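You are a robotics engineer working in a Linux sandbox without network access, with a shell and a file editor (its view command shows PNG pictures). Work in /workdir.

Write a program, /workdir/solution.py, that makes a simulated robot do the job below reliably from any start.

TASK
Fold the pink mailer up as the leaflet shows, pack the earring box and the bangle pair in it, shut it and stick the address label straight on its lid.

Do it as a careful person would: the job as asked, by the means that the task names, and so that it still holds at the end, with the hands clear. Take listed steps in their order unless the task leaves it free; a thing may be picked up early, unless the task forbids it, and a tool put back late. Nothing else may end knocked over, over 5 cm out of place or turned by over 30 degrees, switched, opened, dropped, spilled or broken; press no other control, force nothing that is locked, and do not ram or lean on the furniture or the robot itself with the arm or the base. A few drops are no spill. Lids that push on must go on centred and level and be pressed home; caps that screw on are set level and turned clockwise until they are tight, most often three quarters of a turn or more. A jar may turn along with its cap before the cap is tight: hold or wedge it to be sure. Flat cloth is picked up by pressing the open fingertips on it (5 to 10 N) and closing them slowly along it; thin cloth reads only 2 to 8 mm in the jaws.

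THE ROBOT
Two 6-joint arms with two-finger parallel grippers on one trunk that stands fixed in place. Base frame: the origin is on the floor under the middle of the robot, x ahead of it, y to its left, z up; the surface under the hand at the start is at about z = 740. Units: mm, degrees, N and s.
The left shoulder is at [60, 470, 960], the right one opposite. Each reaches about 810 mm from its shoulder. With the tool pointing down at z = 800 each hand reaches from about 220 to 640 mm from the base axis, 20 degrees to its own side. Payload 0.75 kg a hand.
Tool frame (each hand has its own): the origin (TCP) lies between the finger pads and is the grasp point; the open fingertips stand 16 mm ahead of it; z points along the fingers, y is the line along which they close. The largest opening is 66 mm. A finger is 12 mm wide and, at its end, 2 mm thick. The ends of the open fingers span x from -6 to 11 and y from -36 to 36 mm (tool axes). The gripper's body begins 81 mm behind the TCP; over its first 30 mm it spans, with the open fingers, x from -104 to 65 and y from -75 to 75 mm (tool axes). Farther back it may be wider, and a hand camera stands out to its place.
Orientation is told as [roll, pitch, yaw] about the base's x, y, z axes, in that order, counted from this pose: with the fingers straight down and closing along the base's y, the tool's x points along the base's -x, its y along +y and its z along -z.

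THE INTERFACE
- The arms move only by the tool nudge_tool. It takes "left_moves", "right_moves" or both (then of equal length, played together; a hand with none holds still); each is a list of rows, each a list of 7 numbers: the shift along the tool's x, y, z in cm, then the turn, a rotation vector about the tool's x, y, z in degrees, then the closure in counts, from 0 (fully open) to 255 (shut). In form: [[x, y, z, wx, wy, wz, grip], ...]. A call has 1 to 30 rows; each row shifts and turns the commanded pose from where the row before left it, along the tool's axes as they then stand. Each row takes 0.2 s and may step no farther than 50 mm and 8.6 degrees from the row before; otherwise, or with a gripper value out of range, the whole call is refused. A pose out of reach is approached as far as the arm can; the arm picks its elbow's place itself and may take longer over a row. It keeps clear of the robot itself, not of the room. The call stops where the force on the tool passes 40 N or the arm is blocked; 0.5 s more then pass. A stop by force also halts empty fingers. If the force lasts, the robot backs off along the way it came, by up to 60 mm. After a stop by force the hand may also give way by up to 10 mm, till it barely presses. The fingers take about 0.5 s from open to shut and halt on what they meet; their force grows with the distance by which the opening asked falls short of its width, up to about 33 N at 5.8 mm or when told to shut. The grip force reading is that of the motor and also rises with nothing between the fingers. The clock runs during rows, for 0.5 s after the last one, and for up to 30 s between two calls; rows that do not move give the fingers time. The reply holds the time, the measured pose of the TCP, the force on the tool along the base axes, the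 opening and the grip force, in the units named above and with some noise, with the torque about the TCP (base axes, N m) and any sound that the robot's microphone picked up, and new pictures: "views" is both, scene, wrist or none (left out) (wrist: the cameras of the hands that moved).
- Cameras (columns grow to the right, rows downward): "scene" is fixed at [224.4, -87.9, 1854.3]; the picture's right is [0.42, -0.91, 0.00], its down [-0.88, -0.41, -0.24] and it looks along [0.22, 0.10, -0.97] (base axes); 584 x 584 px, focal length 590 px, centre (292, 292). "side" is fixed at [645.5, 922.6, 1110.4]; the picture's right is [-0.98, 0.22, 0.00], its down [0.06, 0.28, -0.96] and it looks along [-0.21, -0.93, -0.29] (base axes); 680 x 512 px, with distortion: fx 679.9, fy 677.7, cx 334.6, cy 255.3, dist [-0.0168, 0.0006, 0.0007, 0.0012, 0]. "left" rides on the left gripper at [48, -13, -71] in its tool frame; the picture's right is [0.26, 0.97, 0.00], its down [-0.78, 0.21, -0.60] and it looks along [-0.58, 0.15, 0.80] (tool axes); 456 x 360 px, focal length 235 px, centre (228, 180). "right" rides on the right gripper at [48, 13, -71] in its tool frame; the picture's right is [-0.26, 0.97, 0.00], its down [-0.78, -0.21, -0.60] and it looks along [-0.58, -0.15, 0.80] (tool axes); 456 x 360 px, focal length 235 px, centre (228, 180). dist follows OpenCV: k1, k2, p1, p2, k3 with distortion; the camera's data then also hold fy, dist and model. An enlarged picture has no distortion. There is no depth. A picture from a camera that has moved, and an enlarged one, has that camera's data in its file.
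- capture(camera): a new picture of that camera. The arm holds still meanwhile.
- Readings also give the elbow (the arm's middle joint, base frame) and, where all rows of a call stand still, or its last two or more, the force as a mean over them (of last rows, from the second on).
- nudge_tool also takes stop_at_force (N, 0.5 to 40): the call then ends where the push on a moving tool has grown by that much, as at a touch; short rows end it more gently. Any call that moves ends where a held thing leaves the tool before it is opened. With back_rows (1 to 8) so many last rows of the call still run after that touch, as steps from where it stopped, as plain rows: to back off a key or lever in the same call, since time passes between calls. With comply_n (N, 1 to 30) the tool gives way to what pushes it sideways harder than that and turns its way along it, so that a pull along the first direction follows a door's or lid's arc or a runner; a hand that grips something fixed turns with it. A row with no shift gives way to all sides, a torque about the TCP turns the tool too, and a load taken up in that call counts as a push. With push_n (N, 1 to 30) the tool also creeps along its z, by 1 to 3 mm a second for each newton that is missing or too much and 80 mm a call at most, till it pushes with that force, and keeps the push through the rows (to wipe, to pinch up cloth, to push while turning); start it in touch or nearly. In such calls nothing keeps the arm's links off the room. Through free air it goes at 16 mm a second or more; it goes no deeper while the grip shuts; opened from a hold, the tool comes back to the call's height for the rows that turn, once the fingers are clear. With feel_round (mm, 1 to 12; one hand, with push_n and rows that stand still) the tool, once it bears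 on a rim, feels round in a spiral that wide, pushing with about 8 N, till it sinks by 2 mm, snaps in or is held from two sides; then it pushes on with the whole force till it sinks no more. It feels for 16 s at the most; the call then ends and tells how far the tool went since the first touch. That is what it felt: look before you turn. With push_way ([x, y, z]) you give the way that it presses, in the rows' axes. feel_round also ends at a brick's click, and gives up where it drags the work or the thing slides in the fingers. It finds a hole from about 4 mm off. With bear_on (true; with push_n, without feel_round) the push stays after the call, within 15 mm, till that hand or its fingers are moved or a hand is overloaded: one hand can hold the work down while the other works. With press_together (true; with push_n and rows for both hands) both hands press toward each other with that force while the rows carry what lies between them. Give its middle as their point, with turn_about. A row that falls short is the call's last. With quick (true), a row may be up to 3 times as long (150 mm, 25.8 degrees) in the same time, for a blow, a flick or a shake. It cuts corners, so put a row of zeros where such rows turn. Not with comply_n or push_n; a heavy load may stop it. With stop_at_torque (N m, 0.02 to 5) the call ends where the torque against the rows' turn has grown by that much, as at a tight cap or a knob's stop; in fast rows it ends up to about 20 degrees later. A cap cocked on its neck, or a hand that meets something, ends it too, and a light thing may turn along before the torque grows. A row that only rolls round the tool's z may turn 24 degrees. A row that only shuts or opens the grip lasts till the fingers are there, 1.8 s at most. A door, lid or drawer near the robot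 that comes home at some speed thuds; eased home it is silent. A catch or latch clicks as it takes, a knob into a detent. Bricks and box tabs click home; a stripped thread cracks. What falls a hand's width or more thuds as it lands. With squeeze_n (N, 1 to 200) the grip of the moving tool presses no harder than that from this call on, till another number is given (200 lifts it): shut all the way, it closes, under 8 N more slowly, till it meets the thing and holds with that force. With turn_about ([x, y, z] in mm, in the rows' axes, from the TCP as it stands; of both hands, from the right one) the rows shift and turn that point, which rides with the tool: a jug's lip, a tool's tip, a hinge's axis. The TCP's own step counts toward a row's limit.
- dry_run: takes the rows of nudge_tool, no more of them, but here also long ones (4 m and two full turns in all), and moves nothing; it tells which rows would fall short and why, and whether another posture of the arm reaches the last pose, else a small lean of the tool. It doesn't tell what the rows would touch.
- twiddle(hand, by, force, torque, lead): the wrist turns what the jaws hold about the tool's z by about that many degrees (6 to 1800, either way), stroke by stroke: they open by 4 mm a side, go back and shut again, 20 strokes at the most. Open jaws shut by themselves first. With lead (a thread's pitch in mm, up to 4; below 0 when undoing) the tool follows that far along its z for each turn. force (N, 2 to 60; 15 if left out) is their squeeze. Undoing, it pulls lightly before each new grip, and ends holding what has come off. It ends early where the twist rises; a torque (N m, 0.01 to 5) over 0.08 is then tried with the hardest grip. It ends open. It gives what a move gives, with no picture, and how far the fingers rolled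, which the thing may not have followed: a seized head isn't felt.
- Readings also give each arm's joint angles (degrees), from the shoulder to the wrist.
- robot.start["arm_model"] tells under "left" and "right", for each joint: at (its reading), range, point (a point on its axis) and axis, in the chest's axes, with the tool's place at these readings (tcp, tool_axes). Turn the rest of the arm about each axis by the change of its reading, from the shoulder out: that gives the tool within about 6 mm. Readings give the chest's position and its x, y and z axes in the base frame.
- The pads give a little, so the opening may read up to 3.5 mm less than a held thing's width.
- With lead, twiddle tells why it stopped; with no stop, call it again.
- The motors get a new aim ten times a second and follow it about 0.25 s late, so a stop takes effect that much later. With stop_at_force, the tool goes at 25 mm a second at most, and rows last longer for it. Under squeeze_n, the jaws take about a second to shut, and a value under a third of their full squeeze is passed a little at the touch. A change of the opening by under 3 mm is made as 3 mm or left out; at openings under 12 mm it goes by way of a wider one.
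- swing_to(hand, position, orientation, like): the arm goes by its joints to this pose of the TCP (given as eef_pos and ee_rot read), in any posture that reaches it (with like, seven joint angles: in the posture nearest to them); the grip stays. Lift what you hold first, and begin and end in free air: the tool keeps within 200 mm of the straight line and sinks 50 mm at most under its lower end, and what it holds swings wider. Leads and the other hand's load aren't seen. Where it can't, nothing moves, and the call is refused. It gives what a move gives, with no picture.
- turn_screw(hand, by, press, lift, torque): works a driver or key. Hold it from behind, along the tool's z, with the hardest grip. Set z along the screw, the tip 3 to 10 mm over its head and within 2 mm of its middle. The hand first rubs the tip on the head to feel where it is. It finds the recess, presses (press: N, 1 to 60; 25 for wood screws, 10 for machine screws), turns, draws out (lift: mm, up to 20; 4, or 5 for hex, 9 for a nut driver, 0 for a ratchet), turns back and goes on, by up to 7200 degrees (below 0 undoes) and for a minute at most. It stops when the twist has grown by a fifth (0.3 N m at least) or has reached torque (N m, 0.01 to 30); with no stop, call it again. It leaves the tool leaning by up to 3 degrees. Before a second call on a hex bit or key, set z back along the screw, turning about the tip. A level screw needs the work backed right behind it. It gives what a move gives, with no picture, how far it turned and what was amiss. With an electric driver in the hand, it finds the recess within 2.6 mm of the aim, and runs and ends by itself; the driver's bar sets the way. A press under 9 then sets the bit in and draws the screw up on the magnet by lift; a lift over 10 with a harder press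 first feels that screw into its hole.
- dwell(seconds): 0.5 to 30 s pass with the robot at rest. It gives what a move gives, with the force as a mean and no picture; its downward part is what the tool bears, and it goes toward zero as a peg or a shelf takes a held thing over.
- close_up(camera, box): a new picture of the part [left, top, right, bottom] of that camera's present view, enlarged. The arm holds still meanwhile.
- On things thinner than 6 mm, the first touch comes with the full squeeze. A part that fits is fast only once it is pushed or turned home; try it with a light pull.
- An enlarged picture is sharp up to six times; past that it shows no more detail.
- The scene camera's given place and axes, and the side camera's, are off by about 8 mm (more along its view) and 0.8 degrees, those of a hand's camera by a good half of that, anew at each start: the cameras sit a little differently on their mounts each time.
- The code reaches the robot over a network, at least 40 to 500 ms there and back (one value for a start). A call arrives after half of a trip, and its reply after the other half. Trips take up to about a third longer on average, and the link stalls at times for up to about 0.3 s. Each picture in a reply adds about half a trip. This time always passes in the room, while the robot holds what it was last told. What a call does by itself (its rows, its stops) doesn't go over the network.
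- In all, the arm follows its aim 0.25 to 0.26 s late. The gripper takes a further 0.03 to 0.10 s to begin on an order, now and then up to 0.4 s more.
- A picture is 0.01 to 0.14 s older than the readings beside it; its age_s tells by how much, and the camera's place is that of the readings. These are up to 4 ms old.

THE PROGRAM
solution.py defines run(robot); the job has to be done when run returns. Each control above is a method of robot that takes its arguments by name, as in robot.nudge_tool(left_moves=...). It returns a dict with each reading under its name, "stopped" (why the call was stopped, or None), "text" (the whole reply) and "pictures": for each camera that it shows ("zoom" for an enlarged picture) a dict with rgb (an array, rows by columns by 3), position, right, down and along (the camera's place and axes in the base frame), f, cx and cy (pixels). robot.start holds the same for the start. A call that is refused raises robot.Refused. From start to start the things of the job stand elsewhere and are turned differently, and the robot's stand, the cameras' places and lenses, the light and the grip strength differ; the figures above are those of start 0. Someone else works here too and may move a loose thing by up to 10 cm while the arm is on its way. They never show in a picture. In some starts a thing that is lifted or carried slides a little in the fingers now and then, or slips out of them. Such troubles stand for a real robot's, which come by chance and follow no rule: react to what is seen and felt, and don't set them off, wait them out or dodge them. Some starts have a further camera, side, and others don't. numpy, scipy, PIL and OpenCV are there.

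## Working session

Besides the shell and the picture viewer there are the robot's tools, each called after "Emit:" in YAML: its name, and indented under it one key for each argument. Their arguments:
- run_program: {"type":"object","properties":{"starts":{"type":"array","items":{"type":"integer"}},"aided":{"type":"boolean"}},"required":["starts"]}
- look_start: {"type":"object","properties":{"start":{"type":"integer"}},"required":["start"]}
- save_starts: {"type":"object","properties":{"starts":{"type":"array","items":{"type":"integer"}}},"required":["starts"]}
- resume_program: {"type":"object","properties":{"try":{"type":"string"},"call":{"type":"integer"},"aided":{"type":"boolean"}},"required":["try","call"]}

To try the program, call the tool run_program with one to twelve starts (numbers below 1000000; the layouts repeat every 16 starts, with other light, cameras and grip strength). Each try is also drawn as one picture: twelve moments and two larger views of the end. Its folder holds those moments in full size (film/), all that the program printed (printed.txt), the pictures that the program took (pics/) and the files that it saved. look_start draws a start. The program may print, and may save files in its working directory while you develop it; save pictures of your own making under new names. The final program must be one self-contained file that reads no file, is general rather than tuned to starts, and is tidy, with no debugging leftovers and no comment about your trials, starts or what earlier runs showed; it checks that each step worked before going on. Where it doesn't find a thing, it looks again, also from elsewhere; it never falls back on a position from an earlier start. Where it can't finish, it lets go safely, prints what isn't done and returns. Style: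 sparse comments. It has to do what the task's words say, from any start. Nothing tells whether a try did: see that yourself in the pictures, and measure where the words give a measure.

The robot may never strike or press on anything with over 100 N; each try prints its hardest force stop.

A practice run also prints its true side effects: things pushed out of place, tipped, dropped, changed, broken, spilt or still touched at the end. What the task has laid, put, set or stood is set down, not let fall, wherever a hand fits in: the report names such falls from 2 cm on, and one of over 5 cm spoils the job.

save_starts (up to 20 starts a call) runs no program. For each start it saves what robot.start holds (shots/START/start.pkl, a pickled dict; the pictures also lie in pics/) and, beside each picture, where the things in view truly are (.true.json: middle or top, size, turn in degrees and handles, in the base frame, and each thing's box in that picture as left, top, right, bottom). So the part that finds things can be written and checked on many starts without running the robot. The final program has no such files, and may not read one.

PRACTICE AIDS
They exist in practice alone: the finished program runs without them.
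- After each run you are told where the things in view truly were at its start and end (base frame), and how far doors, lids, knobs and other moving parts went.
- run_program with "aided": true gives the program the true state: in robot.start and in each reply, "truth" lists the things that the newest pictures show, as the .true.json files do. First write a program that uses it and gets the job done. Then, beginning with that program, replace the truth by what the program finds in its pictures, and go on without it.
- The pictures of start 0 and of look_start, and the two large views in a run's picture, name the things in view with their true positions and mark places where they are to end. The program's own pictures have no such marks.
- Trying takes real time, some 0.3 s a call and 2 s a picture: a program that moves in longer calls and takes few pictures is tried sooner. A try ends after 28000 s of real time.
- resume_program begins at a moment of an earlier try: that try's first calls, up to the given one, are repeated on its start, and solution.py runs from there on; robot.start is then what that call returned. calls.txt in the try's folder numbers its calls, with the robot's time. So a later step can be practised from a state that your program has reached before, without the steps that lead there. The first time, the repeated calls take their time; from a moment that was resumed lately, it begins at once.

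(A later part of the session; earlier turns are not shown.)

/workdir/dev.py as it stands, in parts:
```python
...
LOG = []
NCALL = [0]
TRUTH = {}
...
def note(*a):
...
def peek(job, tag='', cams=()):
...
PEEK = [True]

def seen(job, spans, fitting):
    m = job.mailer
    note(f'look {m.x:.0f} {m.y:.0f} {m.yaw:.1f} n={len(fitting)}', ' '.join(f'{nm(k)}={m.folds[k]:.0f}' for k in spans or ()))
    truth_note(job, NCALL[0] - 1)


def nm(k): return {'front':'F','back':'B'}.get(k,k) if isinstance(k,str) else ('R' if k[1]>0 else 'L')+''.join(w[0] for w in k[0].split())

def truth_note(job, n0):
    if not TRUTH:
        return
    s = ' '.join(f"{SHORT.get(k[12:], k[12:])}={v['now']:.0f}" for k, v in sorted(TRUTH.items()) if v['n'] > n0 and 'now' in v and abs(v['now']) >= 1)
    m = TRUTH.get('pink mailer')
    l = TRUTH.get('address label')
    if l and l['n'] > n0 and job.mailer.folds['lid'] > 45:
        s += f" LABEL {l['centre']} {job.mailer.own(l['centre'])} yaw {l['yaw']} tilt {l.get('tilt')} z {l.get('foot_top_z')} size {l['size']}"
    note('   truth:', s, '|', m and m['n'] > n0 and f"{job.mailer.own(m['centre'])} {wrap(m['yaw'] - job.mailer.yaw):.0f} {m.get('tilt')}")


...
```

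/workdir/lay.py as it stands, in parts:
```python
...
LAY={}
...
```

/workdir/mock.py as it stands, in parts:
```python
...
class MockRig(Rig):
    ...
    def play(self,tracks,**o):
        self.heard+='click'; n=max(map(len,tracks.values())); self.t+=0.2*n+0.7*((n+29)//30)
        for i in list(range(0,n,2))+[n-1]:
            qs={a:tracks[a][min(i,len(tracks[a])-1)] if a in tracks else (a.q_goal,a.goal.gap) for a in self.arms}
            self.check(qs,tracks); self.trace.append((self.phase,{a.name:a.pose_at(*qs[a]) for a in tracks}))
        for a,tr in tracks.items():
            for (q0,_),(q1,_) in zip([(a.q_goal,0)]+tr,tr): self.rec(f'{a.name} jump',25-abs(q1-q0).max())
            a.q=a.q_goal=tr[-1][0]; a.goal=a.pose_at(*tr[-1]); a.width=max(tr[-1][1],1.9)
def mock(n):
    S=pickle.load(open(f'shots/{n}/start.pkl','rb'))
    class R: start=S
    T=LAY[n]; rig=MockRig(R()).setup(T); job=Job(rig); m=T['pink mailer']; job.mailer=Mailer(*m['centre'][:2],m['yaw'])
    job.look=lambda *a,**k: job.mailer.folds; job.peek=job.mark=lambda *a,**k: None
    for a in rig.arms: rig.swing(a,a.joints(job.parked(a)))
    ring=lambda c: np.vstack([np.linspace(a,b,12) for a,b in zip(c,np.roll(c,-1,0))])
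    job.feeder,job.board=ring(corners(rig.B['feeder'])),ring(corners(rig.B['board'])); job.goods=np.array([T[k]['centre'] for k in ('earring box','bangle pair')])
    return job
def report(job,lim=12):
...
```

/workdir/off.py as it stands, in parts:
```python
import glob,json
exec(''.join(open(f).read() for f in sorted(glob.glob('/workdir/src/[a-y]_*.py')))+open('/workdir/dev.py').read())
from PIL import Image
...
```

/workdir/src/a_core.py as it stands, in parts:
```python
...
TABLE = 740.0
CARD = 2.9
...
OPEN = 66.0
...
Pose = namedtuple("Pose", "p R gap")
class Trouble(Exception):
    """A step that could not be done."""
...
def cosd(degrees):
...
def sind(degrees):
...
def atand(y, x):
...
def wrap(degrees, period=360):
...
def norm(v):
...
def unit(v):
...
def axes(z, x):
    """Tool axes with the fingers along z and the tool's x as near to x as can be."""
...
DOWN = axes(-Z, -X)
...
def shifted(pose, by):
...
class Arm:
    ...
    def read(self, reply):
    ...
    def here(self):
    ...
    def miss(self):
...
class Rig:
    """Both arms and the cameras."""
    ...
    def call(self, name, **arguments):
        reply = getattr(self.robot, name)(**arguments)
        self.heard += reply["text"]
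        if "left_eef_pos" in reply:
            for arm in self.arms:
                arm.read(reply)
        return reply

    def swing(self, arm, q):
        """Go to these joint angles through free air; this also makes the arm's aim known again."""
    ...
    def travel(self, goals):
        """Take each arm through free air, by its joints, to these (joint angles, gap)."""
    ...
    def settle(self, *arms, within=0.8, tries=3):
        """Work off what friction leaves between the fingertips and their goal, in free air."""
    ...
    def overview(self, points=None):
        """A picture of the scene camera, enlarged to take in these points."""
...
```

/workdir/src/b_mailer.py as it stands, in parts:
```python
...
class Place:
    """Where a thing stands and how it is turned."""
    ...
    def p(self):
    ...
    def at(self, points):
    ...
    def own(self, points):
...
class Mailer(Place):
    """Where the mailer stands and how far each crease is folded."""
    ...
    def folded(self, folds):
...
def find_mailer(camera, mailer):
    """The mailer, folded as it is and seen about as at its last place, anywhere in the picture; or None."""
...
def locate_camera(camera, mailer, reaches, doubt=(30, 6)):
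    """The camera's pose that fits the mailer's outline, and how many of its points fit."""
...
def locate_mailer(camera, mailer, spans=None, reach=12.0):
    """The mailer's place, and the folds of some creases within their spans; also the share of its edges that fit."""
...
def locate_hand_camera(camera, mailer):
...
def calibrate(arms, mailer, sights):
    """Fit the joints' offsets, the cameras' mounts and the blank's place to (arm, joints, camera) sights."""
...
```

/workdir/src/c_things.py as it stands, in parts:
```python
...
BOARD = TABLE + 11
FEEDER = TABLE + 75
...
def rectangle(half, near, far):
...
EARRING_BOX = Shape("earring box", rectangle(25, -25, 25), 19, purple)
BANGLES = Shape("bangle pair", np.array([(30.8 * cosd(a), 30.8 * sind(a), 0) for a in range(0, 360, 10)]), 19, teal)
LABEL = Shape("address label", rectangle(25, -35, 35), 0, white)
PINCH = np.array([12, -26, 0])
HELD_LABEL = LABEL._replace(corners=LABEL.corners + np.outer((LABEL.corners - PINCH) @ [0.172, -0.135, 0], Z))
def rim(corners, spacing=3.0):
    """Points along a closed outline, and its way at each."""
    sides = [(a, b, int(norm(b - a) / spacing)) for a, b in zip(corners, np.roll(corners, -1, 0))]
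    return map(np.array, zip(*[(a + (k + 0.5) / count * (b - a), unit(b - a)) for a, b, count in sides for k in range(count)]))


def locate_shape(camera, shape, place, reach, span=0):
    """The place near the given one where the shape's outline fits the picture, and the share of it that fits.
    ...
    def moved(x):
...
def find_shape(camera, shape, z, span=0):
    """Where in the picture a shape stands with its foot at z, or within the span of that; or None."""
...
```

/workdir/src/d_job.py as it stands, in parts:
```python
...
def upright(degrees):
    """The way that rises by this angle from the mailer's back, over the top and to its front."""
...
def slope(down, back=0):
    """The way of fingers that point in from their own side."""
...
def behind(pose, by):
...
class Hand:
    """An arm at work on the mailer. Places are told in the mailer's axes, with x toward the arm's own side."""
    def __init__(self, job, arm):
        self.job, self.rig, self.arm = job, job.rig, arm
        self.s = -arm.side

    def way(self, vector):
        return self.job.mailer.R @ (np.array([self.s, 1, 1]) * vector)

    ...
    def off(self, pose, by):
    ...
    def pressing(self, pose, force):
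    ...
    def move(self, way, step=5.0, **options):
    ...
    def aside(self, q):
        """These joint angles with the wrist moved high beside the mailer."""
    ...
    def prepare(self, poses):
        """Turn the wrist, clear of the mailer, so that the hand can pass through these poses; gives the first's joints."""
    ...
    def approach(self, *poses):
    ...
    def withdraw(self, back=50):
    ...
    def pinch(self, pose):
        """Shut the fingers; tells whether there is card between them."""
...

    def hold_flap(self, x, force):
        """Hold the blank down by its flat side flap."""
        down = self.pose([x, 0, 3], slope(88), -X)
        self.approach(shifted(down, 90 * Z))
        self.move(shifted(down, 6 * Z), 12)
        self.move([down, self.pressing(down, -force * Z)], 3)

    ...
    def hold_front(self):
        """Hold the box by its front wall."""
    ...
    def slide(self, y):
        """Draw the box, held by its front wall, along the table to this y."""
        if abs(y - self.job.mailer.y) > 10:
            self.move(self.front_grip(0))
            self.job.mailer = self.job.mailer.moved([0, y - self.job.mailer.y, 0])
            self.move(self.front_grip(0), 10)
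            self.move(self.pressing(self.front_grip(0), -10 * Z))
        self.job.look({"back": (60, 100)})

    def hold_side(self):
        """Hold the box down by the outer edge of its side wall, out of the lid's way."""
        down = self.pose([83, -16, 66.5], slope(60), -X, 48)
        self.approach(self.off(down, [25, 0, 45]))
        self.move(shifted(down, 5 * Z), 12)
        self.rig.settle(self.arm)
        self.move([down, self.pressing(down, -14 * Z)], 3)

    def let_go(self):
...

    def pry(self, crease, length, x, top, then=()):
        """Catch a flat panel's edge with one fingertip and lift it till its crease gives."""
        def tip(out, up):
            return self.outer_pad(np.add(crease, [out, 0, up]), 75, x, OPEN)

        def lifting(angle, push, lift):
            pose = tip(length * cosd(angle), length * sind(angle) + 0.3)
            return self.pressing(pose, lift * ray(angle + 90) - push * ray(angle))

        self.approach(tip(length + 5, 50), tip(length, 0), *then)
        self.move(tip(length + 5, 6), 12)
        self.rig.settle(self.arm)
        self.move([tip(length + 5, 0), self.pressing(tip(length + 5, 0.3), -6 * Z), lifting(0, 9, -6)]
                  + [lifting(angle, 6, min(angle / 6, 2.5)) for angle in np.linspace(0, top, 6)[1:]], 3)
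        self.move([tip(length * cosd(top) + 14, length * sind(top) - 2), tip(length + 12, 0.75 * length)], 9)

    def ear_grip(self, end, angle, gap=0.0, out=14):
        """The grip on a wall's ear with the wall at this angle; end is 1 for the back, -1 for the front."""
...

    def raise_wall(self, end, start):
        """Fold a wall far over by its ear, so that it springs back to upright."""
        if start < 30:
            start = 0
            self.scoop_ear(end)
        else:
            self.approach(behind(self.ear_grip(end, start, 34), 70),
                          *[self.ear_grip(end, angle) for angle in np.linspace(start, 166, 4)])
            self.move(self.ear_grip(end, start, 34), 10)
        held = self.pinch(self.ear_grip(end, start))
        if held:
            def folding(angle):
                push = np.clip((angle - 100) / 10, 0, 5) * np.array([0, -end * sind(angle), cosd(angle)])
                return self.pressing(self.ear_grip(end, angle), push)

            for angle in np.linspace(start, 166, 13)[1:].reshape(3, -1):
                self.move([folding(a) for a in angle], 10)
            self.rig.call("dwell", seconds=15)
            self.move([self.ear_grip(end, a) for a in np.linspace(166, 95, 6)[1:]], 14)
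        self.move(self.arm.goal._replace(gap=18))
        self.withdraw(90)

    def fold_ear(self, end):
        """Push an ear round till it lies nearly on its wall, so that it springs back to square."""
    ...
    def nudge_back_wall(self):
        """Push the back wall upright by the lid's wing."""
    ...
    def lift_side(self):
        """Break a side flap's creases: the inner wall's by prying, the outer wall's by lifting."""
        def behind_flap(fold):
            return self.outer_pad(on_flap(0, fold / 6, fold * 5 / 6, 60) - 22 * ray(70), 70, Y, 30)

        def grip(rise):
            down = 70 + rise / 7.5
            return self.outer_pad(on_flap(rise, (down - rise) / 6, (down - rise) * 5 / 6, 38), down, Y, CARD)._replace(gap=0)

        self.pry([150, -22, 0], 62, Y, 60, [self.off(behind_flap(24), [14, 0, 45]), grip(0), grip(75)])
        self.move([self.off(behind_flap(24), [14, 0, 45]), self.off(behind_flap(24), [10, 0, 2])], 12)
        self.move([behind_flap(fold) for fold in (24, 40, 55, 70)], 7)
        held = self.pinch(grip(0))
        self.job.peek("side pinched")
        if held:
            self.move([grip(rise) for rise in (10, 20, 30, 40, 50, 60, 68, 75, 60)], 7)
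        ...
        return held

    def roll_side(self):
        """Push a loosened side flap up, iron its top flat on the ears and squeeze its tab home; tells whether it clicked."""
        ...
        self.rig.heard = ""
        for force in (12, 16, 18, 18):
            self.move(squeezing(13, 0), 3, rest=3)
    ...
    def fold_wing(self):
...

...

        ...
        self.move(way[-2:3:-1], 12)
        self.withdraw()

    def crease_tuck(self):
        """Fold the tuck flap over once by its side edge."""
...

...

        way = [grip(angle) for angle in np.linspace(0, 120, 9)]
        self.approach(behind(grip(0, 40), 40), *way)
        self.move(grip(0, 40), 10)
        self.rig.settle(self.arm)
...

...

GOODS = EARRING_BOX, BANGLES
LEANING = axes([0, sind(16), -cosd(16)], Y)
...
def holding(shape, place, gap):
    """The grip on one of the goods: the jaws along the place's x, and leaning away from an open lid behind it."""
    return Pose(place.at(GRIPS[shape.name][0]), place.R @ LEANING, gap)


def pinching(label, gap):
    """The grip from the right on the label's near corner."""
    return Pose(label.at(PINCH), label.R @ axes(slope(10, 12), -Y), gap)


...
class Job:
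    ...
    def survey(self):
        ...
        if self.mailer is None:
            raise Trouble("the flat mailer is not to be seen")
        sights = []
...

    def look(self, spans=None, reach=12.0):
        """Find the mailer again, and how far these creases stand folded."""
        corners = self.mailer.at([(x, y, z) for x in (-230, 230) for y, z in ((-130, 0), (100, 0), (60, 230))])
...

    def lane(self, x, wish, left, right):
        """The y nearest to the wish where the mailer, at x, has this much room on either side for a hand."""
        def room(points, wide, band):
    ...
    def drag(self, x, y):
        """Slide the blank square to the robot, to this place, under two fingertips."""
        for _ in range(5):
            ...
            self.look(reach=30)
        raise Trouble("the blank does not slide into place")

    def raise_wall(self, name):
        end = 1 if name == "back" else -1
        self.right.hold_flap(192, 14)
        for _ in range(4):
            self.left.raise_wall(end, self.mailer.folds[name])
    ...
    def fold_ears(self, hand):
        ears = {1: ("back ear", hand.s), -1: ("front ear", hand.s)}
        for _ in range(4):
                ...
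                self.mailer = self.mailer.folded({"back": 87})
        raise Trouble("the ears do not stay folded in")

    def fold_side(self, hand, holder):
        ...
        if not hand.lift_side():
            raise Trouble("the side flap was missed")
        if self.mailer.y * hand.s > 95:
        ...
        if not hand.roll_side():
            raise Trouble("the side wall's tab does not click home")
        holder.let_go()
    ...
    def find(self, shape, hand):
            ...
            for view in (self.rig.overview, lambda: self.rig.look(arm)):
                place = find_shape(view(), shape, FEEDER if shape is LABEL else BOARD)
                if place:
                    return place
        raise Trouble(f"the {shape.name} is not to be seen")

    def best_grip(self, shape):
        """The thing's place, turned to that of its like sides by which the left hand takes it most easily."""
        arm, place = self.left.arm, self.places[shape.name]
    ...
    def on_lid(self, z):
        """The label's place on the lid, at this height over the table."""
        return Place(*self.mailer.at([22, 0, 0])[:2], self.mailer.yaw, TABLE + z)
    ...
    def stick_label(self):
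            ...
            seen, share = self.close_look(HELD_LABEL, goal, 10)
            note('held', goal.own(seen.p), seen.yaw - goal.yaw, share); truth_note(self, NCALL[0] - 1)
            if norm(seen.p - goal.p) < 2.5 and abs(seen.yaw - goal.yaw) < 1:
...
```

```bash
cd /workdir; python3 - <<'E'
s=open('src/d_job.py').read()
hand=s[:s.index('GOODS = EARRING_BOX')]
hand=hand.replace('''        self.s = -arm.side

''','''        self.s = -arm.side
        self.taken_at = None

''')
hand=hand.replace('''    def pry(self, crease''','''    def clear(self):
        """From wherever it stands: put back what the hand carries, open it and take it aside."""
        arm = self.arm
        if self.taken_at:
            height = max(arm.here.p[2], self.taken_at.p[2] + 30, TABLE + 100)
            self.move([pose._replace(p=np.r_[pose.p[:2], height], gap=0) for pose in (arm.here, self.taken_at)] + [self.taken_at], 8)
            self.taken_at = None
        if arm.here.p[2] < TABLE + 240 and norm((arm.q_goal - self.aside(arm.q_goal))[:3]) > 3:
            loose = arm.here._replace(gap=min(arm.width + 18, OPEN))
            self.move([arm.here._replace(gap=arm.goal.gap), loose], 5, rest=2, squeeze_n=200)
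            self.move([behind(loose, 45), shifted(behind(loose, 45), 55 * Z)], 8)
        self.withdraw(0)
        self.rig.swing(arm, arm.q_goal)

    def pry(self, crease''')
hand=hand.replace("for force in (12, 16, 18, 18):","for force in (12, 16, 18, 18, 20, 20):")
hand=hand.replace("def hold_flap(self, x, force):","def hold_flap(self):").replace("down = self.pose([x, 0, 3], slope(88), -X)","down = self.pose([182, 0, 3], slope(88), -X)").replace("self.move([down, self.pressing(down, -force * Z)], 3)","self.move([down, self.pressing(down, -14 * Z)], 3)")
hand=hand.replace('''        self.job.look({"back": (60, 100)})

''','''
''')
hand=hand.replace('''    def raise_wall(self, end, start):
        """Fold a wall far over by its ear, so that it springs back to upright."""
''','''    def raise_wall(self, name):
        """Fold a wall far over by its ear, so that it springs back to upright."""
        end, start = 1 if name == "back" else -1, self.job.mailer.folds[name]
''')
hand=hand.replace('''        held = self.pinch(self.ear_grip(end, start))
        if held:
            def folding''','''        if self.pinch(self.ear_grip(end, start)):
            def folding''')
hand=hand.replace('''        held = self.pinch(grip(0))
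        if held:
            self.move(way, 12)''','''        if self.pinch(grip(start)):
            self.move(way, 12)''').replace('''        way = [grip(angle) for angle in np.linspace(0, 120, 9)]
        self.approach(behind(grip(0, 40), 40), *way)
        self.move(grip(0, 40), 10)''','''        start = self.job.mailer.folds["tuck"]
        way = [grip(angle) for angle in np.linspace(start, 120, 9)]
        self.approach(behind(grip(start, 40), 40), *way)
        self.move(grip(start, 40), 10)''').replace('''        self.withdraw()
        return held
''','''        self.withdraw()
''')
open('src/d_hand.py','w').write(hand.rstrip('\n')+'\n')
E
mv src/d_job.py old/d_job_0130.py
cat > src/e_job.py <<'E'


# ---------------------------------------------------------------- the job

GOODS = EARRING_BOX, BANGLES
LEANING = axes([0, sind(16), -cosd(16)], Y)

Grip = namedtuple("Grip", "point gap width turns x")
GRIPS = {EARRING_BOX.name: Grip(point=[0, 2, 5], gap=OPEN, width=49, turns=90, x=17),
         BANGLES.name: Grip(point=[28.3, 2, 8], gap=28, width=4, turns=15, x=-29.5)}


def holding(shape, place, gap):
    """The grip on one of the goods: the jaws along the place's x, and leaning away from an open lid behind it."""
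    return Pose(place.at(GRIPS[shape.name].point), place.R @ LEANING, gap)


def pinching(label, gap):
    """The grip from the right on the label's near corner."""
    return Pose(label.at(PINCH), label.R @ axes(slope(10, 12), -Y), gap)


class Job:
    def __init__(self, rig):
        self.rig = rig
        self.left, self.right = self.hands = [Hand(self, arm) for arm in rig.arms]
        self.mailer = Mailer(350, 0, -90)
        self.places = {}
        self.board = self.feeder = None

    def steps(self):
        left, right = self.hands
        return [("find the things", self.survey),
                ("fold the back wall up", self.raise_wall, "back", 305),
                ("fold the front wall up", self.raise_wall, "front", 360),
                ("lock the left side wall", self.fold_side, left, right),
                ("lock the right side wall", self.fold_side, right, left),
                ("pack the earring box", self.pack, EARRING_BOX),
                ("pack the bangle pair", self.pack, BANGLES),
                ("fold the lid's right wing", self.fold_right_wing),
                ("shut the lid", self.shut),
                ("lay the label on the lid", self.lay_label),
                ("press the label down", self.press_label)]

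    def clear(self):
        for hand in self.hands:
            for _ in range(3):
                try:
                    hand.clear()
                    break
                except Trouble:
                    hand.taken_at = None

    def attempt(self, step, *arguments):
        """Do a step; after trouble, clear the hands and begin it again."""
        for tries_left in (2, 1, 0):
            try:
                return step(*arguments)
            except Trouble:
                note('TROUBLE', traceback.format_exc()[-700:])
                self.clear()
                if not tries_left:
                    raise

    # ---- looking

    def views(self, hand):
        """Pictures of the table on a hand's side, from ever other places."""
        for x, y in ((280, 510), (230, 280), (430, 400)):
            hand.approach(Pose(np.array([x, y * hand.arm.side, 1020.0]), DOWN, OPEN))
            yield self.rig.overview()
            yield self.rig.look(hand.arm)

    def find(self, shape):
        hand, z = (self.right, FEEDER) if shape is LABEL else (self.left, BOARD)
        for camera in self.views(hand):
            place = find_shape(camera, shape, z)
            if place:
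                self.places[shape.name] = place
                return place
        raise Trouble(f"the {shape.name} is not to be seen")

    def close_look(self, shape, place, reach):
        """A shape's place near the given one, by the enlarged scene picture; or None."""
        seen, share = locate_shape(self.rig.overview(place.at(rectangle(70, -70, 70))), shape, place, reach)
        note('close', shape.name, place.own(seen.p), f'{seen.yaw - place.yaw:.1f} s={share:.2f}'); truth_note(self, NCALL[0] - 1)
        return seen if share > 0.55 else None

    def look(self, spans=None, reach=12.0):
        """Find the mailer again, and how far these creases stand folded."""
        def zoom(mailer):
            corners = [(x, y, z) for x in (-230, 230) for y, z in ((-130, 0), (100, 0), (60, 230))]
            return self.rig.overview(mailer.at(corners + [(-100, 290, 0), (100, 290, 0)] * (mailer.folds["back"] < 45)))

        mailer, share = locate_mailer(zoom(self.mailer), self.mailer, spans, reach)
        if share < 0.45:
            found = find_mailer(self.rig.overview(), self.mailer)
            if found and (norm(found.p - mailer.p) > 6 or abs(wrap(found.yaw - mailer.yaw)) > 4):
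                mailer, share = max((mailer, share), locate_mailer(zoom(found), found, spans), key=lambda fit: fit[1])
        self.seen(mailer, spans, share)
        if share < 0.18:
            raise Trouble("the mailer is not to be seen")
        self.mailer = mailer
        return mailer.folds

    def survey(self):
        """Find the blank, calibrate the arms and cameras on it, and find what stands beside it."""
        rig = self.rig
        parked = {arm: arm.joints(Pose(np.array([280.0, 510 * arm.side, 1020]), DOWN, OPEN), 1) for arm in rig.arms}
        for arm, q in parked.items():
            rig.swing(arm, q)
        scene = rig.overview()
        blank = find_mailer(scene, self.mailer) or next(filter(None, (
            find_mailer(camera, self.mailer) for hand in self.hands for camera in self.views(hand))), None)
        if not blank:
            raise Trouble("the flat mailer is not to be seen")
        sights = []
        for arm in rig.arms:
            for roll, pitch, yaw, height in [(0, 0, 0, 160), (30, 0, 60, 130), (0, 0, 60, 150), (0, -25, 0, 140),
                                             (0, 0, -60, 150), (30, 0, -30, 130), (40, 0, 0, 110)]:
                R = Rotation.from_euler("xyz", [-arm.side * roll, pitch, -arm.side * yaw], degrees=True).as_matrix() @ DOWN
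                gaze = R @ arm.mount[0][:, 2]
                try:
                    q = arm.joints(Pose(blank.at([0, 25, height]) - 0.45 * height * (gaze / -gaze[2] + Z), R, OPEN))
                except Trouble:
                    continue
                rig.travel({arm: (q, OPEN)})
                camera, count = locate_hand_camera(rig.look(arm), blank)
                note('sight', count)
                if count > 60:
                    sights.append((arm, arm.q, camera))
            rig.travel({arm: (parked[arm], OPEN)})
        scene = rig.overview()
        later = find_mailer(scene, blank)
        if not later or norm(later.p - blank.p) > 8 or min(sum(seer is arm for seer, *_ in sights) for arm in rig.arms) < 3:
            raise Trouble("the hands' cameras did not see the blank lie still")
        self.mailer = calibrate(rig.arms, blank, sights)
        rig.scene = locate_camera(scene, self.mailer, (16, 12, 8, 5, 3, 2), (8, 0.8))[0]
        box, bangles = (self.find(shape).p for shape in GOODS)
        board = Place(*(box + bangles)[:2] / 2, atand(*(box - bangles)[1::-1]))
        self.board = board.at(rim(rectangle(100, -60, 60))[0])
        self.feeder = self.find(LABEL).at(rim(rectangle(60, -5, 110))[0])
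        note('survey', [a.offset for a in rig.arms], [(k, v.p, round(v.yaw)) for k, v in self.places.items()]); self.look()

    # ---- folding

    def lane(self, x, wish, left, right):
        """The y nearest to the wish where the mailer, at x, has this much room on either side for a hand."""
        def room(points, wide, band):
            return np.where(abs(points[:, 0] - x) < band, wide, 140 if self.mailer.folds["back"] < 45 else 0)

        goods = np.array([self.places[shape.name].p for shape in GOODS if not self.packed(shape)]).reshape(-1, 3)
        low = (self.feeder[:, 1] + room(self.feeder, right, right / 3)).max()
        high = np.r_[self.board[:, 1] - room(self.board, left, 65), goods[:, 1] - room(goods, left + 70, 160)].min()
        return np.clip(wish, low, high) if low < high else (low + high) / 2

    def drag(self, x, y):
        """Slide the blank square to the robot, to this place, under two fingertips."""
        for _ in range(5):
            old = self.mailer
            by = np.array([x - old.x, y - old.y, wrap(-90 - old.yaw)])
            if abs(by[0]) < 8 and abs(by[1]) < 8 and abs(by[2]) < 3:
                return
            by *= min(1, 40 / max(abs(by[2]), 1))
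            out, back = (75, np.clip(370 - (old.x + x) / 2, -20, 90)) if old.folds["back"] < 45 else (160, 0)

            def tips(share, z, force=0):
                place = old.moved(1.1 * share * by)
                poses = {self.rig.left: Pose(place.at([-out, back, z]), axes([0, -cosd(58), -sind(58)], -X), 0),
                         self.rig.right: Pose(place.at([out, back, z]), axes([0, cosd(85), -sind(85)], Y), 0)}
                return {arm: arm.pressing(pose, -force * Z) if force else pose for arm, pose in poses.items()}

            self.rig.travel({hand.arm: (hand.prepare([tips(0, 70)[hand.arm]]), 0) for hand in self.hands})
            self.rig.move(tips(0, 8), step=12)
            self.rig.move(tips(0, 3, 4), step=3)
            way = [tips(share, 3, 4) for share in (0.25, 0.5, 0.75, 1)]
            self.rig.move({arm: [poses[arm] for poses in way] for arm in self.rig.arms}, step=8)
            self.mailer = old.moved(by)
            self.rig.move({arm: shifted(arm.here, 50 * Z)._replace(gap=0) for arm in self.rig.arms}, step=14)
            self.rig.travel({hand.arm: (hand.aside(hand.arm.q_goal), 0) for hand in self.hands})
            self.look(reach=30)
        raise Trouble("the blank does not slide into place")

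    def fold(self, crease, move, least, expected, spans):
        """Repeat a move till the crease is seen to stay folded by at least this angle."""
        for _ in range(3):
            if self.mailer.folds[crease] < least:
                before = self.mailer = self.mailer.folded({})
                move()
                self.mailer = self.mailer.folded({crease: expected})
                self.look(spans)
                if norm(self.mailer.p - before.p) > 25:
                    raise Trouble("the mailer has shifted")
        if self.mailer.folds[crease] < least:
            raise Trouble("a crease does not stay folded")

    def raise_wall(self, name, x):
        spans = {name: (0, 125)}
        if self.look(spans)[name] < 30:
            self.drag(x, self.lane(x, -20, 242, 234))
        self.right.hold_flap()
        self.fold(name, lambda: self.left.raise_wall(name), 84, 88, spans)
        self.right.withdraw(110)

    def fold_ears(self, hand):
        ears = {1: ("back ear", hand.s), -1: ("front ear", hand.s)}
        spans = {"back": (60, 100)} | dict.fromkeys(ears.values(), (-30, 130))
        self.look(spans)
        for _ in range(4):
            open_ends = [end for end, ear in ears.items() if self.mailer.folds[ear] < 74]
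            if not open_ends:
                return
            for end in open_ends:
                hand.fold_ear(end)
                self.mailer = self.mailer.folded({ears[end]: 85})
            hand.withdraw(0)
            if self.look(spans)["back"] < 82:
                hand.nudge_back_wall()
                self.mailer = self.mailer.folded({"back": 87})
        raise Trouble("the ears do not stay folded in")

    def fold_side(self, hand, holder):
        def flap(outer, top, inner):
            return {("outer", hand.s): outer, ("top", hand.s): top, ("inner", hand.s): inner}

        self.look()
        holder.hold_front()
        if self.mailer.folds["outer", hand.s] == 0:
            holder.slide(self.lane(360, -20, 242, 234) if hand is self.left else self.lane(360, 20, 110, 318))
            self.fold_ears(hand)
            self.mark("ears" + hand.arm.name[0])
            if not hand.lift_side():
                raise Trouble("the side flap was missed")
            self.mailer = self.mailer.folded(flap(35, 5, 20))
        if self.mailer.y * hand.s > 95:
            hand.withdraw(0)
            holder.slide(80 * hand.s)
            self.look()
        self.mark("lifted" + hand.arm.name[0])
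        if not hand.roll_side():
            raise Trouble("the side wall's tab does not click home")
        self.mailer = self.mailer.folded(flap(90, 80, 100) | dict.fromkeys(
            ["back", "front", ("back ear", hand.s), ("front ear", hand.s)], 89.5))
        holder.let_go()

    # ---- packing

    def packed(self, shape):
        return self.mailer.folds["front"] > 45 and (abs(self.mailer.own(self.places[shape.name].p)[:2]) < [55, 32]).all()

    def best_grip(self, shape):
        """The thing's place, turned to that of its like sides by which the left hand takes it most easily."""
        arm, place, grip = self.left.arm, self.places[shape.name], GRIPS[shape.name]
        last = arm.joints(holding(shape, self.mailer, 0), 1)
        others = [self.places[other.name].p for other in GOODS if other is not shape]

        def cost(turned):
            pose = holding(shape, turned, 0)
            try:
                joints = [arm.joints(behind(pose, back), 1) for back in (0, 65)]
            except Trouble:
                return np.inf
            room = cdist([pose.p + side * grip.gap / 2 * pose.R[:, 1] for side in (1, -1)], others).min()
            return abs(joints[0] - last)[5] + 20 * max(12 - min(map(arm.slack, joints)), 0) + 10 * max(55 - room, 0)

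        return min((Place(place.x, place.y, place.yaw + more, place.z) for more in range(0, 360, grip.turns)), key=cost)

    def take(self, shape):
        """Close in on one of the goods and grip it if it is seen to lie where it was; tells whether it is held."""
        hand, arm, grip = self.left, self.left.arm, GRIPS[shape.name]
        expected = self.best_grip(shape)
        hand.approach(behind(holding(shape, expected, OPEN), 65), holding(shape, self.mailer, 0))
        place = find_shape(self.rig.look(arm), shape, BOARD - 5, 10)
        note('seen', shape.name, place and (place.p - expected.p, round(wrap(place.yaw - expected.yaw, 90)), round(place.z)), TRUTH.get(shape.name, {}).get('centre'))
        self.places[shape.name] = place or self.find(shape)
        if not place or norm((place.p - expected.p)[:2]) > 14:
            return False
        pose = holding(shape, self.best_grip(shape), grip.gap)
        hand.move(behind(pose, 28), 10)
        self.rig.settle(arm)
        hand.move(pose)
        if arm.miss[2] < 5:
            hand.move(pose._replace(gap=0), rest=7, squeeze_n=20)
            self.peek("gripped", ("left",))
            if abs(arm.width - grip.width) < 3.5:
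                hand.taken_at = pose._replace(gap=0)
                return True
        hand.move([pose, behind(pose, 65)], 10, squeeze_n=200)
        return False

    def put(self, shape):
        """Carry what the left hand holds into the mailer, set it down and look where it lies."""
        hand, arm, grip = self.left, self.left.arm, GRIPS[shape.name]
        down = holding(shape, Place(*self.mailer.at([grip.x, 6, 0])[:2], self.mailer.yaw, TABLE + CARD), 0)
        high = shifted(down, self.mailer.R @ [0, -8, 88])
        try:
            hand.move([arm.goal._replace(p=np.r_[arm.goal.p[:2], high.p[2]]), high], 12)
            hand.move(shifted(down, 10 * Z), 8)
            self.rig.settle(arm)
            hand.move(shifted(down, -1.5 * Z), 3)
        finally:
            if arm.width < grip.width - 3.5:
                hand.taken_at = None
        self.peek("down", ("left",))
        if arm.miss[2] > 12:
            raise Trouble(f"the {shape.name} does not go down into the mailer")
        loose = shifted(down, self.mailer.R @ [-4 * (shape is BANGLES), 0, 0])._replace(gap=grip.width + 9)
        hand.move(loose, 3, rest=2, squeeze_n=200)
        hand.taken_at = None
        hand.move([shifted(loose, 30 * Z), shifted(loose, 65 * Z), high._replace(gap=OPEN)], 8)
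        self.look_in(shape)

    def look_in(self, shape):
        """With the left hand over the mailer, see where one of the goods lies."""
        place = find_shape(self.rig.look(self.left.arm), shape, TABLE + CARD)
        note('lies', shape.name, place and (self.mailer.own(place.p), round(wrap(place.yaw - self.mailer.yaw, 90))), self.mailer.own(TRUTH.get(shape.name, {}).get('centre', [0, 0, 0]))); truth_note(self, NCALL[0] - 1)
        if place:
            self.places[shape.name] = place
        else:
            self.left.withdraw(110)
            self.find(shape)

    def push_aside(self, shape):
        """Push the earring box to the mailer's right end."""
        def tips(x, z, gap=0):
            return Pose(self.mailer.at([max(x - 33, -46), np.clip(y, -8, 10), z]), self.mailer.R @ LEANING, gap)

        x, y, _ = self.mailer.own(self.places[shape.name].p)
        self.left.approach(tips(x - 9, 95))
        self.left.move(tips(x - 9, 9), 10)
        self.left.move(tips(38, 9), 3)
        self.left.move([tips(30, 9), tips(30, 70), tips(45, 95, OPEN)], 10)
        self.look_in(shape)

    def pack(self, shape):
        self.look({"lid": (-20, 40)})
        for _ in range(6):
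            if not self.packed(shape):
                if self.take(shape):
                    self.put(shape)
            elif shape is EARRING_BOX and self.mailer.own(self.places[shape.name].p)[0] < 32:
                self.push_aside(shape)
            else:
                return self.left.withdraw(110 if self.left.arm.goal.p[2] < TABLE + 110 else 0)
        raise Trouble(f"the {shape.name} is not in the mailer")

    # ---- shutting and labelling

    def fold_right_wing(self):
        spans = {"lid": (-20, 60), ("wing", 1): (-10, 130)}
        self.look(spans)
        y = self.lane(360, max(self.mailer.y, 10), 100, 350)
        if y > self.mailer.y + 15:
            self.left.hold_front()
            self.left.slide(y)
            self.left.let_go()
            self.look(spans)
        self.left.hold_side()
        self.fold(("wing", 1), self.right.fold_wing, 85, 92, spans)
        self.left.let_go()

    def shut(self):
        spans = {"lid": (-20, 100), "tuck": (-10, 110)}
        self.look(spans)
        self.right.hold_side()
        if self.mailer.folds["lid"] < 60:
            self.fold("tuck", self.left.crease_tuck, 35, 58, spans)
            self.mark("tuck")
            self.fold(("wing", -1), self.left.fold_wing, 85, 92, spans | {("wing", -1): (-10, 130)})
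            self.mark("wing")
        self.fold("lid", self.left.tuck_in, 76, 90, spans)
        self.mailer = self.mailer.folded({"lid": 91, "tuck": 89})
        self.right.let_go()

    def on_lid(self, z):
        """The label's place on the lid, at this height over the table."""
        return Place(*self.mailer.at([22, 0, 0])[:2], self.mailer.yaw, TABLE + z)

    def dab(self, x, y, gap, down=85):
        """The left hand's poses for pressing on this point of the label's place."""
        tips = self.left.pose(self.mailer.own(self.on_lid(64).at([x, y, 1])) * [-1, 1, 1], slope(down), Y, gap)
        return [shifted(tips, 8 * Z), tips, self.left.pressing(tips, -7 * Z)]

    def take_label(self):
        """Pinch the label where it overhangs its feeder, and draw it off."""
        hand, place = self.right, self.find(LABEL)
        hand.approach(shifted(behind(pinching(place, 26), 45), 65 * Z), pinching(place, 0), pinching(self.on_lid(80), 0))
        hand.move(behind(pinching(place, 26), 40), 10)
        place = self.close_look(LABEL, place, 10)
        if not place:
            raise Trouble("the label is not where it was")
        hand.move(behind(pinching(place, 26), 20))
        self.rig.settle(hand.arm)
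        hand.move(pinching(place, 26))
        self.rig.settle(hand.arm)
        hand.move(pinching(place, 0), 3, rest=3)
        self.peek("pinched", (place,))
        hand.taken_at = pinching(place, 0)
        hand.move(shifted(pinching(place, 0), place.R @ [0, -12, 3]), 2)
        hand.move(shifted(pinching(place, 0), place.R @ [0, -30, 30]), 3)
        return place

    def lay_label(self):
        """Hold the label straight over the lid, tack its far end down and slip the fingers off it."""
        hand, arm = self.right, self.right.arm
        self.look()
        feeder = self.take_label()
        aim = goal = self.on_lid(98)
        hand.move(shifted(pinching(aim, 0), 15 * Z), 12)
        if self.close_look(LABEL, feeder, 10):
            hand.taken_at = None
            raise Trouble("the label stays on its feeder")
        self.look()
        aim = goal = self.on_lid(98)
        for _ in range(4):
            hand.move(pinching(aim, 0), 8)
            self.rig.settle(arm)
            seen = self.close_look(HELD_LABEL, goal, 10) or self.close_look(HELD_LABEL, goal, 20)
            if not seen or norm(seen.p - goal.p) < 2.5 and abs(seen.yaw - goal.yaw) < 1:
                break
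            aim = Place(*(aim.p + goal.p - seen.p)[:2], aim.yaw + goal.yaw - seen.yaw, aim.z)
        low = shifted(pinching(aim, 0), -14 * Z)
        above, *touch = self.dab(-4, 24, 0, 72)
        self.left.approach(shifted(above, 70 * Z))
        self.rig.move({arm: low, self.left.arm: shifted(above, 10 * Z)}, step=10)
        low = shifted(low, self.mailer.R @ [0, 2, -3])
        self.rig.move({arm: low, self.left.arm: touch}, step=3, rest=3)
        hand.taken_at = None
        self.peek("tacked", ("right",))
        loose = shifted(low._replace(gap=14), 6 * Z)
        hand.move(loose, 3, rest=2)
        hand.move(behind(loose, 25), 2)
        hand.withdraw(30)
        self.left.withdraw(60)

    def press_label(self):
        for gap in (34, 0):
            self.look()
            dabs = [self.dab(0, y, gap) for y in (14, 0, -14, -28, 28)]
            self.left.approach(shifted(dabs[0][0], 50 * Z))
            for above, *touch in dabs:
                self.left.move([above, *touch, touch[-1], touch[-1], above], 5)
            self.left.withdraw(60)
        self.look()
        seen = self.close_look(LABEL, self.on_lid(64), 12)
        self.peek("end", (self.on_lid(64),))
        if not seen or abs(seen.yaw - self.mailer.yaw) > 5:
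            raise Trouble("the label is not seen to lie straight on the lid")
E
cat > src/z_main.py <<'E'


def run(robot):
    job = Job(Rig(robot))
    steps = job.steps()
    for k, (_, *step) in enumerate(steps):
        try:
            job.attempt(*step)
        except Trouble as trouble:
            print(f"Stopped, because {trouble}. Not done: {'; '.join(name for name, *_ in steps[k:])}.")
            return
    print("The mailer is folded, packed, shut and labelled.")
E
python3 - <<'E'
s=open('/workdir/src/c_things.py').read()
s=s.replace('''    return map(np.array, zip(*[(a + (k + 0.5) / count * (b - a), unit(b - a)) for a, b, count in sides for k in range(count)]))''','''    pairs = [(a + (k + 0.5) / count * (b - a), unit(b - a)) for a, b, count in sides for k in range(count)]
    return np.array(pairs).transpose(1, 0, 2)''')
open('/workdir/src/c_things.py','w').write(s)
s=open('/workdir/src/a_core.py').read()
s=s.replace('''        reply = getattr(self.robot, name)(**arguments)
''','''        try:
            reply = getattr(self.robot, name)(**arguments)
        except self.robot.Refused as refusal:
            raise Trouble(f"{name} was refused: {refusal}") from refusal
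''')
open('/workdir/src/a_core.py','w').write(s)
s=open('/workdir/dev.py').read()
s=s.replace('''def seen(job, spans, fitting):
    m = job.mailer
    note(f'look {m.x:.0f} {m.y:.0f} {m.yaw:.1f} n={len(fitting)}', ' '.join(f'{nm(k)}={m.folds[k]:.0f}' for k in spans or ()))
    truth_note(job, NCALL[0] - 1)''','''def seen(job, m, spans, share):
    old, job.mailer = job.mailer, m
    truth_note(job, NCALL[0] - 3, f'look {m.x:.0f} {m.y:.0f} {m.yaw:.1f} s={share:.2f} ' + ' '.join(f'{nm(k)}={m.folds[k]:.0f}' for k in spans or ()))
    job.mailer = old''').replace('''def truth_note(job, n0):
    if not TRUTH:
        return''','''def truth_note(job, n0, head='  '):
    if not TRUTH:
        return head.strip() and note(head)''').replace("note('   truth:', s,","note(head, 'T:', s,")
open('/workdir/dev.py','w').write(s)
E
cat > x/full.py <<'E'
PEEK[0]=False
FIRST,LAST=0,99
def experiment(job):
    for k,(name,*step) in enumerate(job.steps()):
        if FIRST<=k<=LAST:
            note('==',k,name,LOG[-1]['reply'].get('t') if LOG else ''); job.mark(f's{k}'); job.attempt(*step)
E
cat > t1.py <<'E'
from mock import *
import mock as M, off
G=Job.__init__.__globals__
G['note']=G['truth_note']=lambda *a,**k: None
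for n in (map(int,sys.argv[1:]) if sys.argv[1:] else range(16)):
    job=mock(n); rig=job.rig; L,R=job.hands; ys=[]; T=LAY[n]
    for sh in (*GOODS,LABEL): t=T[sh.name]; job.places[sh.name]=Place(*t['centre'][:2],t['yaw'],t['foot_top_z'][0])
    rig.look=lambda arm: None; rig.overview=lambda *a: None
    G['find_shape']=lambda cam,sh,*a: job.places[sh.name]
    def look_in(sh,job=job):
        x=-29 if sh is BANGLES else 36 if job.packed(sh) else 17
        job.places[sh.name]=Place(*job.mailer.at([x,6,0])[:2],-90)
    job.look_in=look_in; cl=[0]
    def close_look(sh,p,r): cl[0]+=1; return None if cl[0]==2 else p
    job.close_look=close_look
    _take=job.take
    def take(sh):
        rig.skip|={'box' if sh is EARRING_BOX else 'bangle'}; rig.w=GRIPS[sh.name].width; s=set(rig.skip); rig.skip|={'board'}; r=_take(sh); return r
    job.take=take
    try:
        for k,(name,f,*a) in list(enumerate(job.steps()))[1:]:
            rig.phase=f's{k}'
            if k==7: rig.skip-={'board'}; rig.w=1.9
            if k==9: rig.skip|={'label'}
            f(*a); ys.append(job.mailer.y)
    except Trouble as e: print('TROUBLE',rig.phase,e,[f.line[:90] for f in traceback.extract_tb(sys.exc_info()[2])[1:4]])
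    print(n,np.round(ys)[[i for i in (0,1,2,3,6) if i<len(ys)]],f't={rig.t:.0f} sw={rig.swings}',report(job,9))
E
sed -i 's/a.width=max(tr\[-1\]\[1\],1.9)/a.width=max(tr[-1][1],getattr(self,"w",1.9))/; s/for a in rig.arms: rig.swing(a,a.joints(job.parked(a)))/for a in rig.arms: rig.swing(a,a.joints(Pose(np.array([280.,510*a.side,1020]),DOWN,OPEN)))/' mock.py
(python3 t1.py 0 1 2 3 4 5 6 7 > m1.txt 2>&1 &  python3 t1.py 8 9 10 11 12 13 14 15 > m2.txt 2>&1; wait); cat m1.txt m2.txt
```

```text
0 [-20. -20. -20.  70. 102.] t=812 sw=10 s9: R feeder=-19
1 [-20.  -8.  -8.  84. 124.] t=811 sw=12 s6: plate L=-12 | s9: R feeder=-15
2 [-20. -18. -18.  73. 105.] t=813 sw=10 s9: R feeder=-23
3 [-20. -20. -20.  47.  80.] t=809 sw=10 s9: R feeder=6
4 [-69. -66. -66.  29.  61.] t=812 sw=10 s2: R feeder=7 | s9: R feeder=-23
5 [ 17.  17.  17.  80. 133.] t=826 sw=13 s2: R label=9 | s9: plate R=-8, R feeder=6
6 [-42. -47. -47.  37.  69.] t=809 sw=10 s5: plate L=-4, L sing=6 | s9: R feeder=-20
7 [-59. -57. -57.  39.  71.] t=810 sw=10 s9: R feeder=-16
8 [-20. -20. -20.  64.  96.] t=808 sw=10 s9: R feeder=-23
9 [-20. -20. -20.  62.  94.] t=816 sw=10 s9: R feeder=6
10 [-20. -20. -20.  20.  48.] t=810 sw=10 s3: L board=6 | s9: R feeder=6
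11 [ 10.  26.  26.  80. 149.] t=821 sw=12 s2: R feeder=8, R label=8 | s9: R feeder=-18
12 [-42. -42. -42.  20.  20.] t=791 sw=10 s3: L board=8 | s9: plate R=-2, R feeder=6
13 [-20. -20. -20.  63.  95.] t=817 sw=10 s9: R feeder=6
14 [-20.  39.  39.  80. 155.] t=830 sw=13 s2: R feeder=8, R label=8 | s4: R sing=8 | s9: R feeder=6
TROUBLE s4 the right wrist would have to flip ['', '', '']
15 [ -82. -135.  -80.] t=420 sw=10 s3: L sing=7
```

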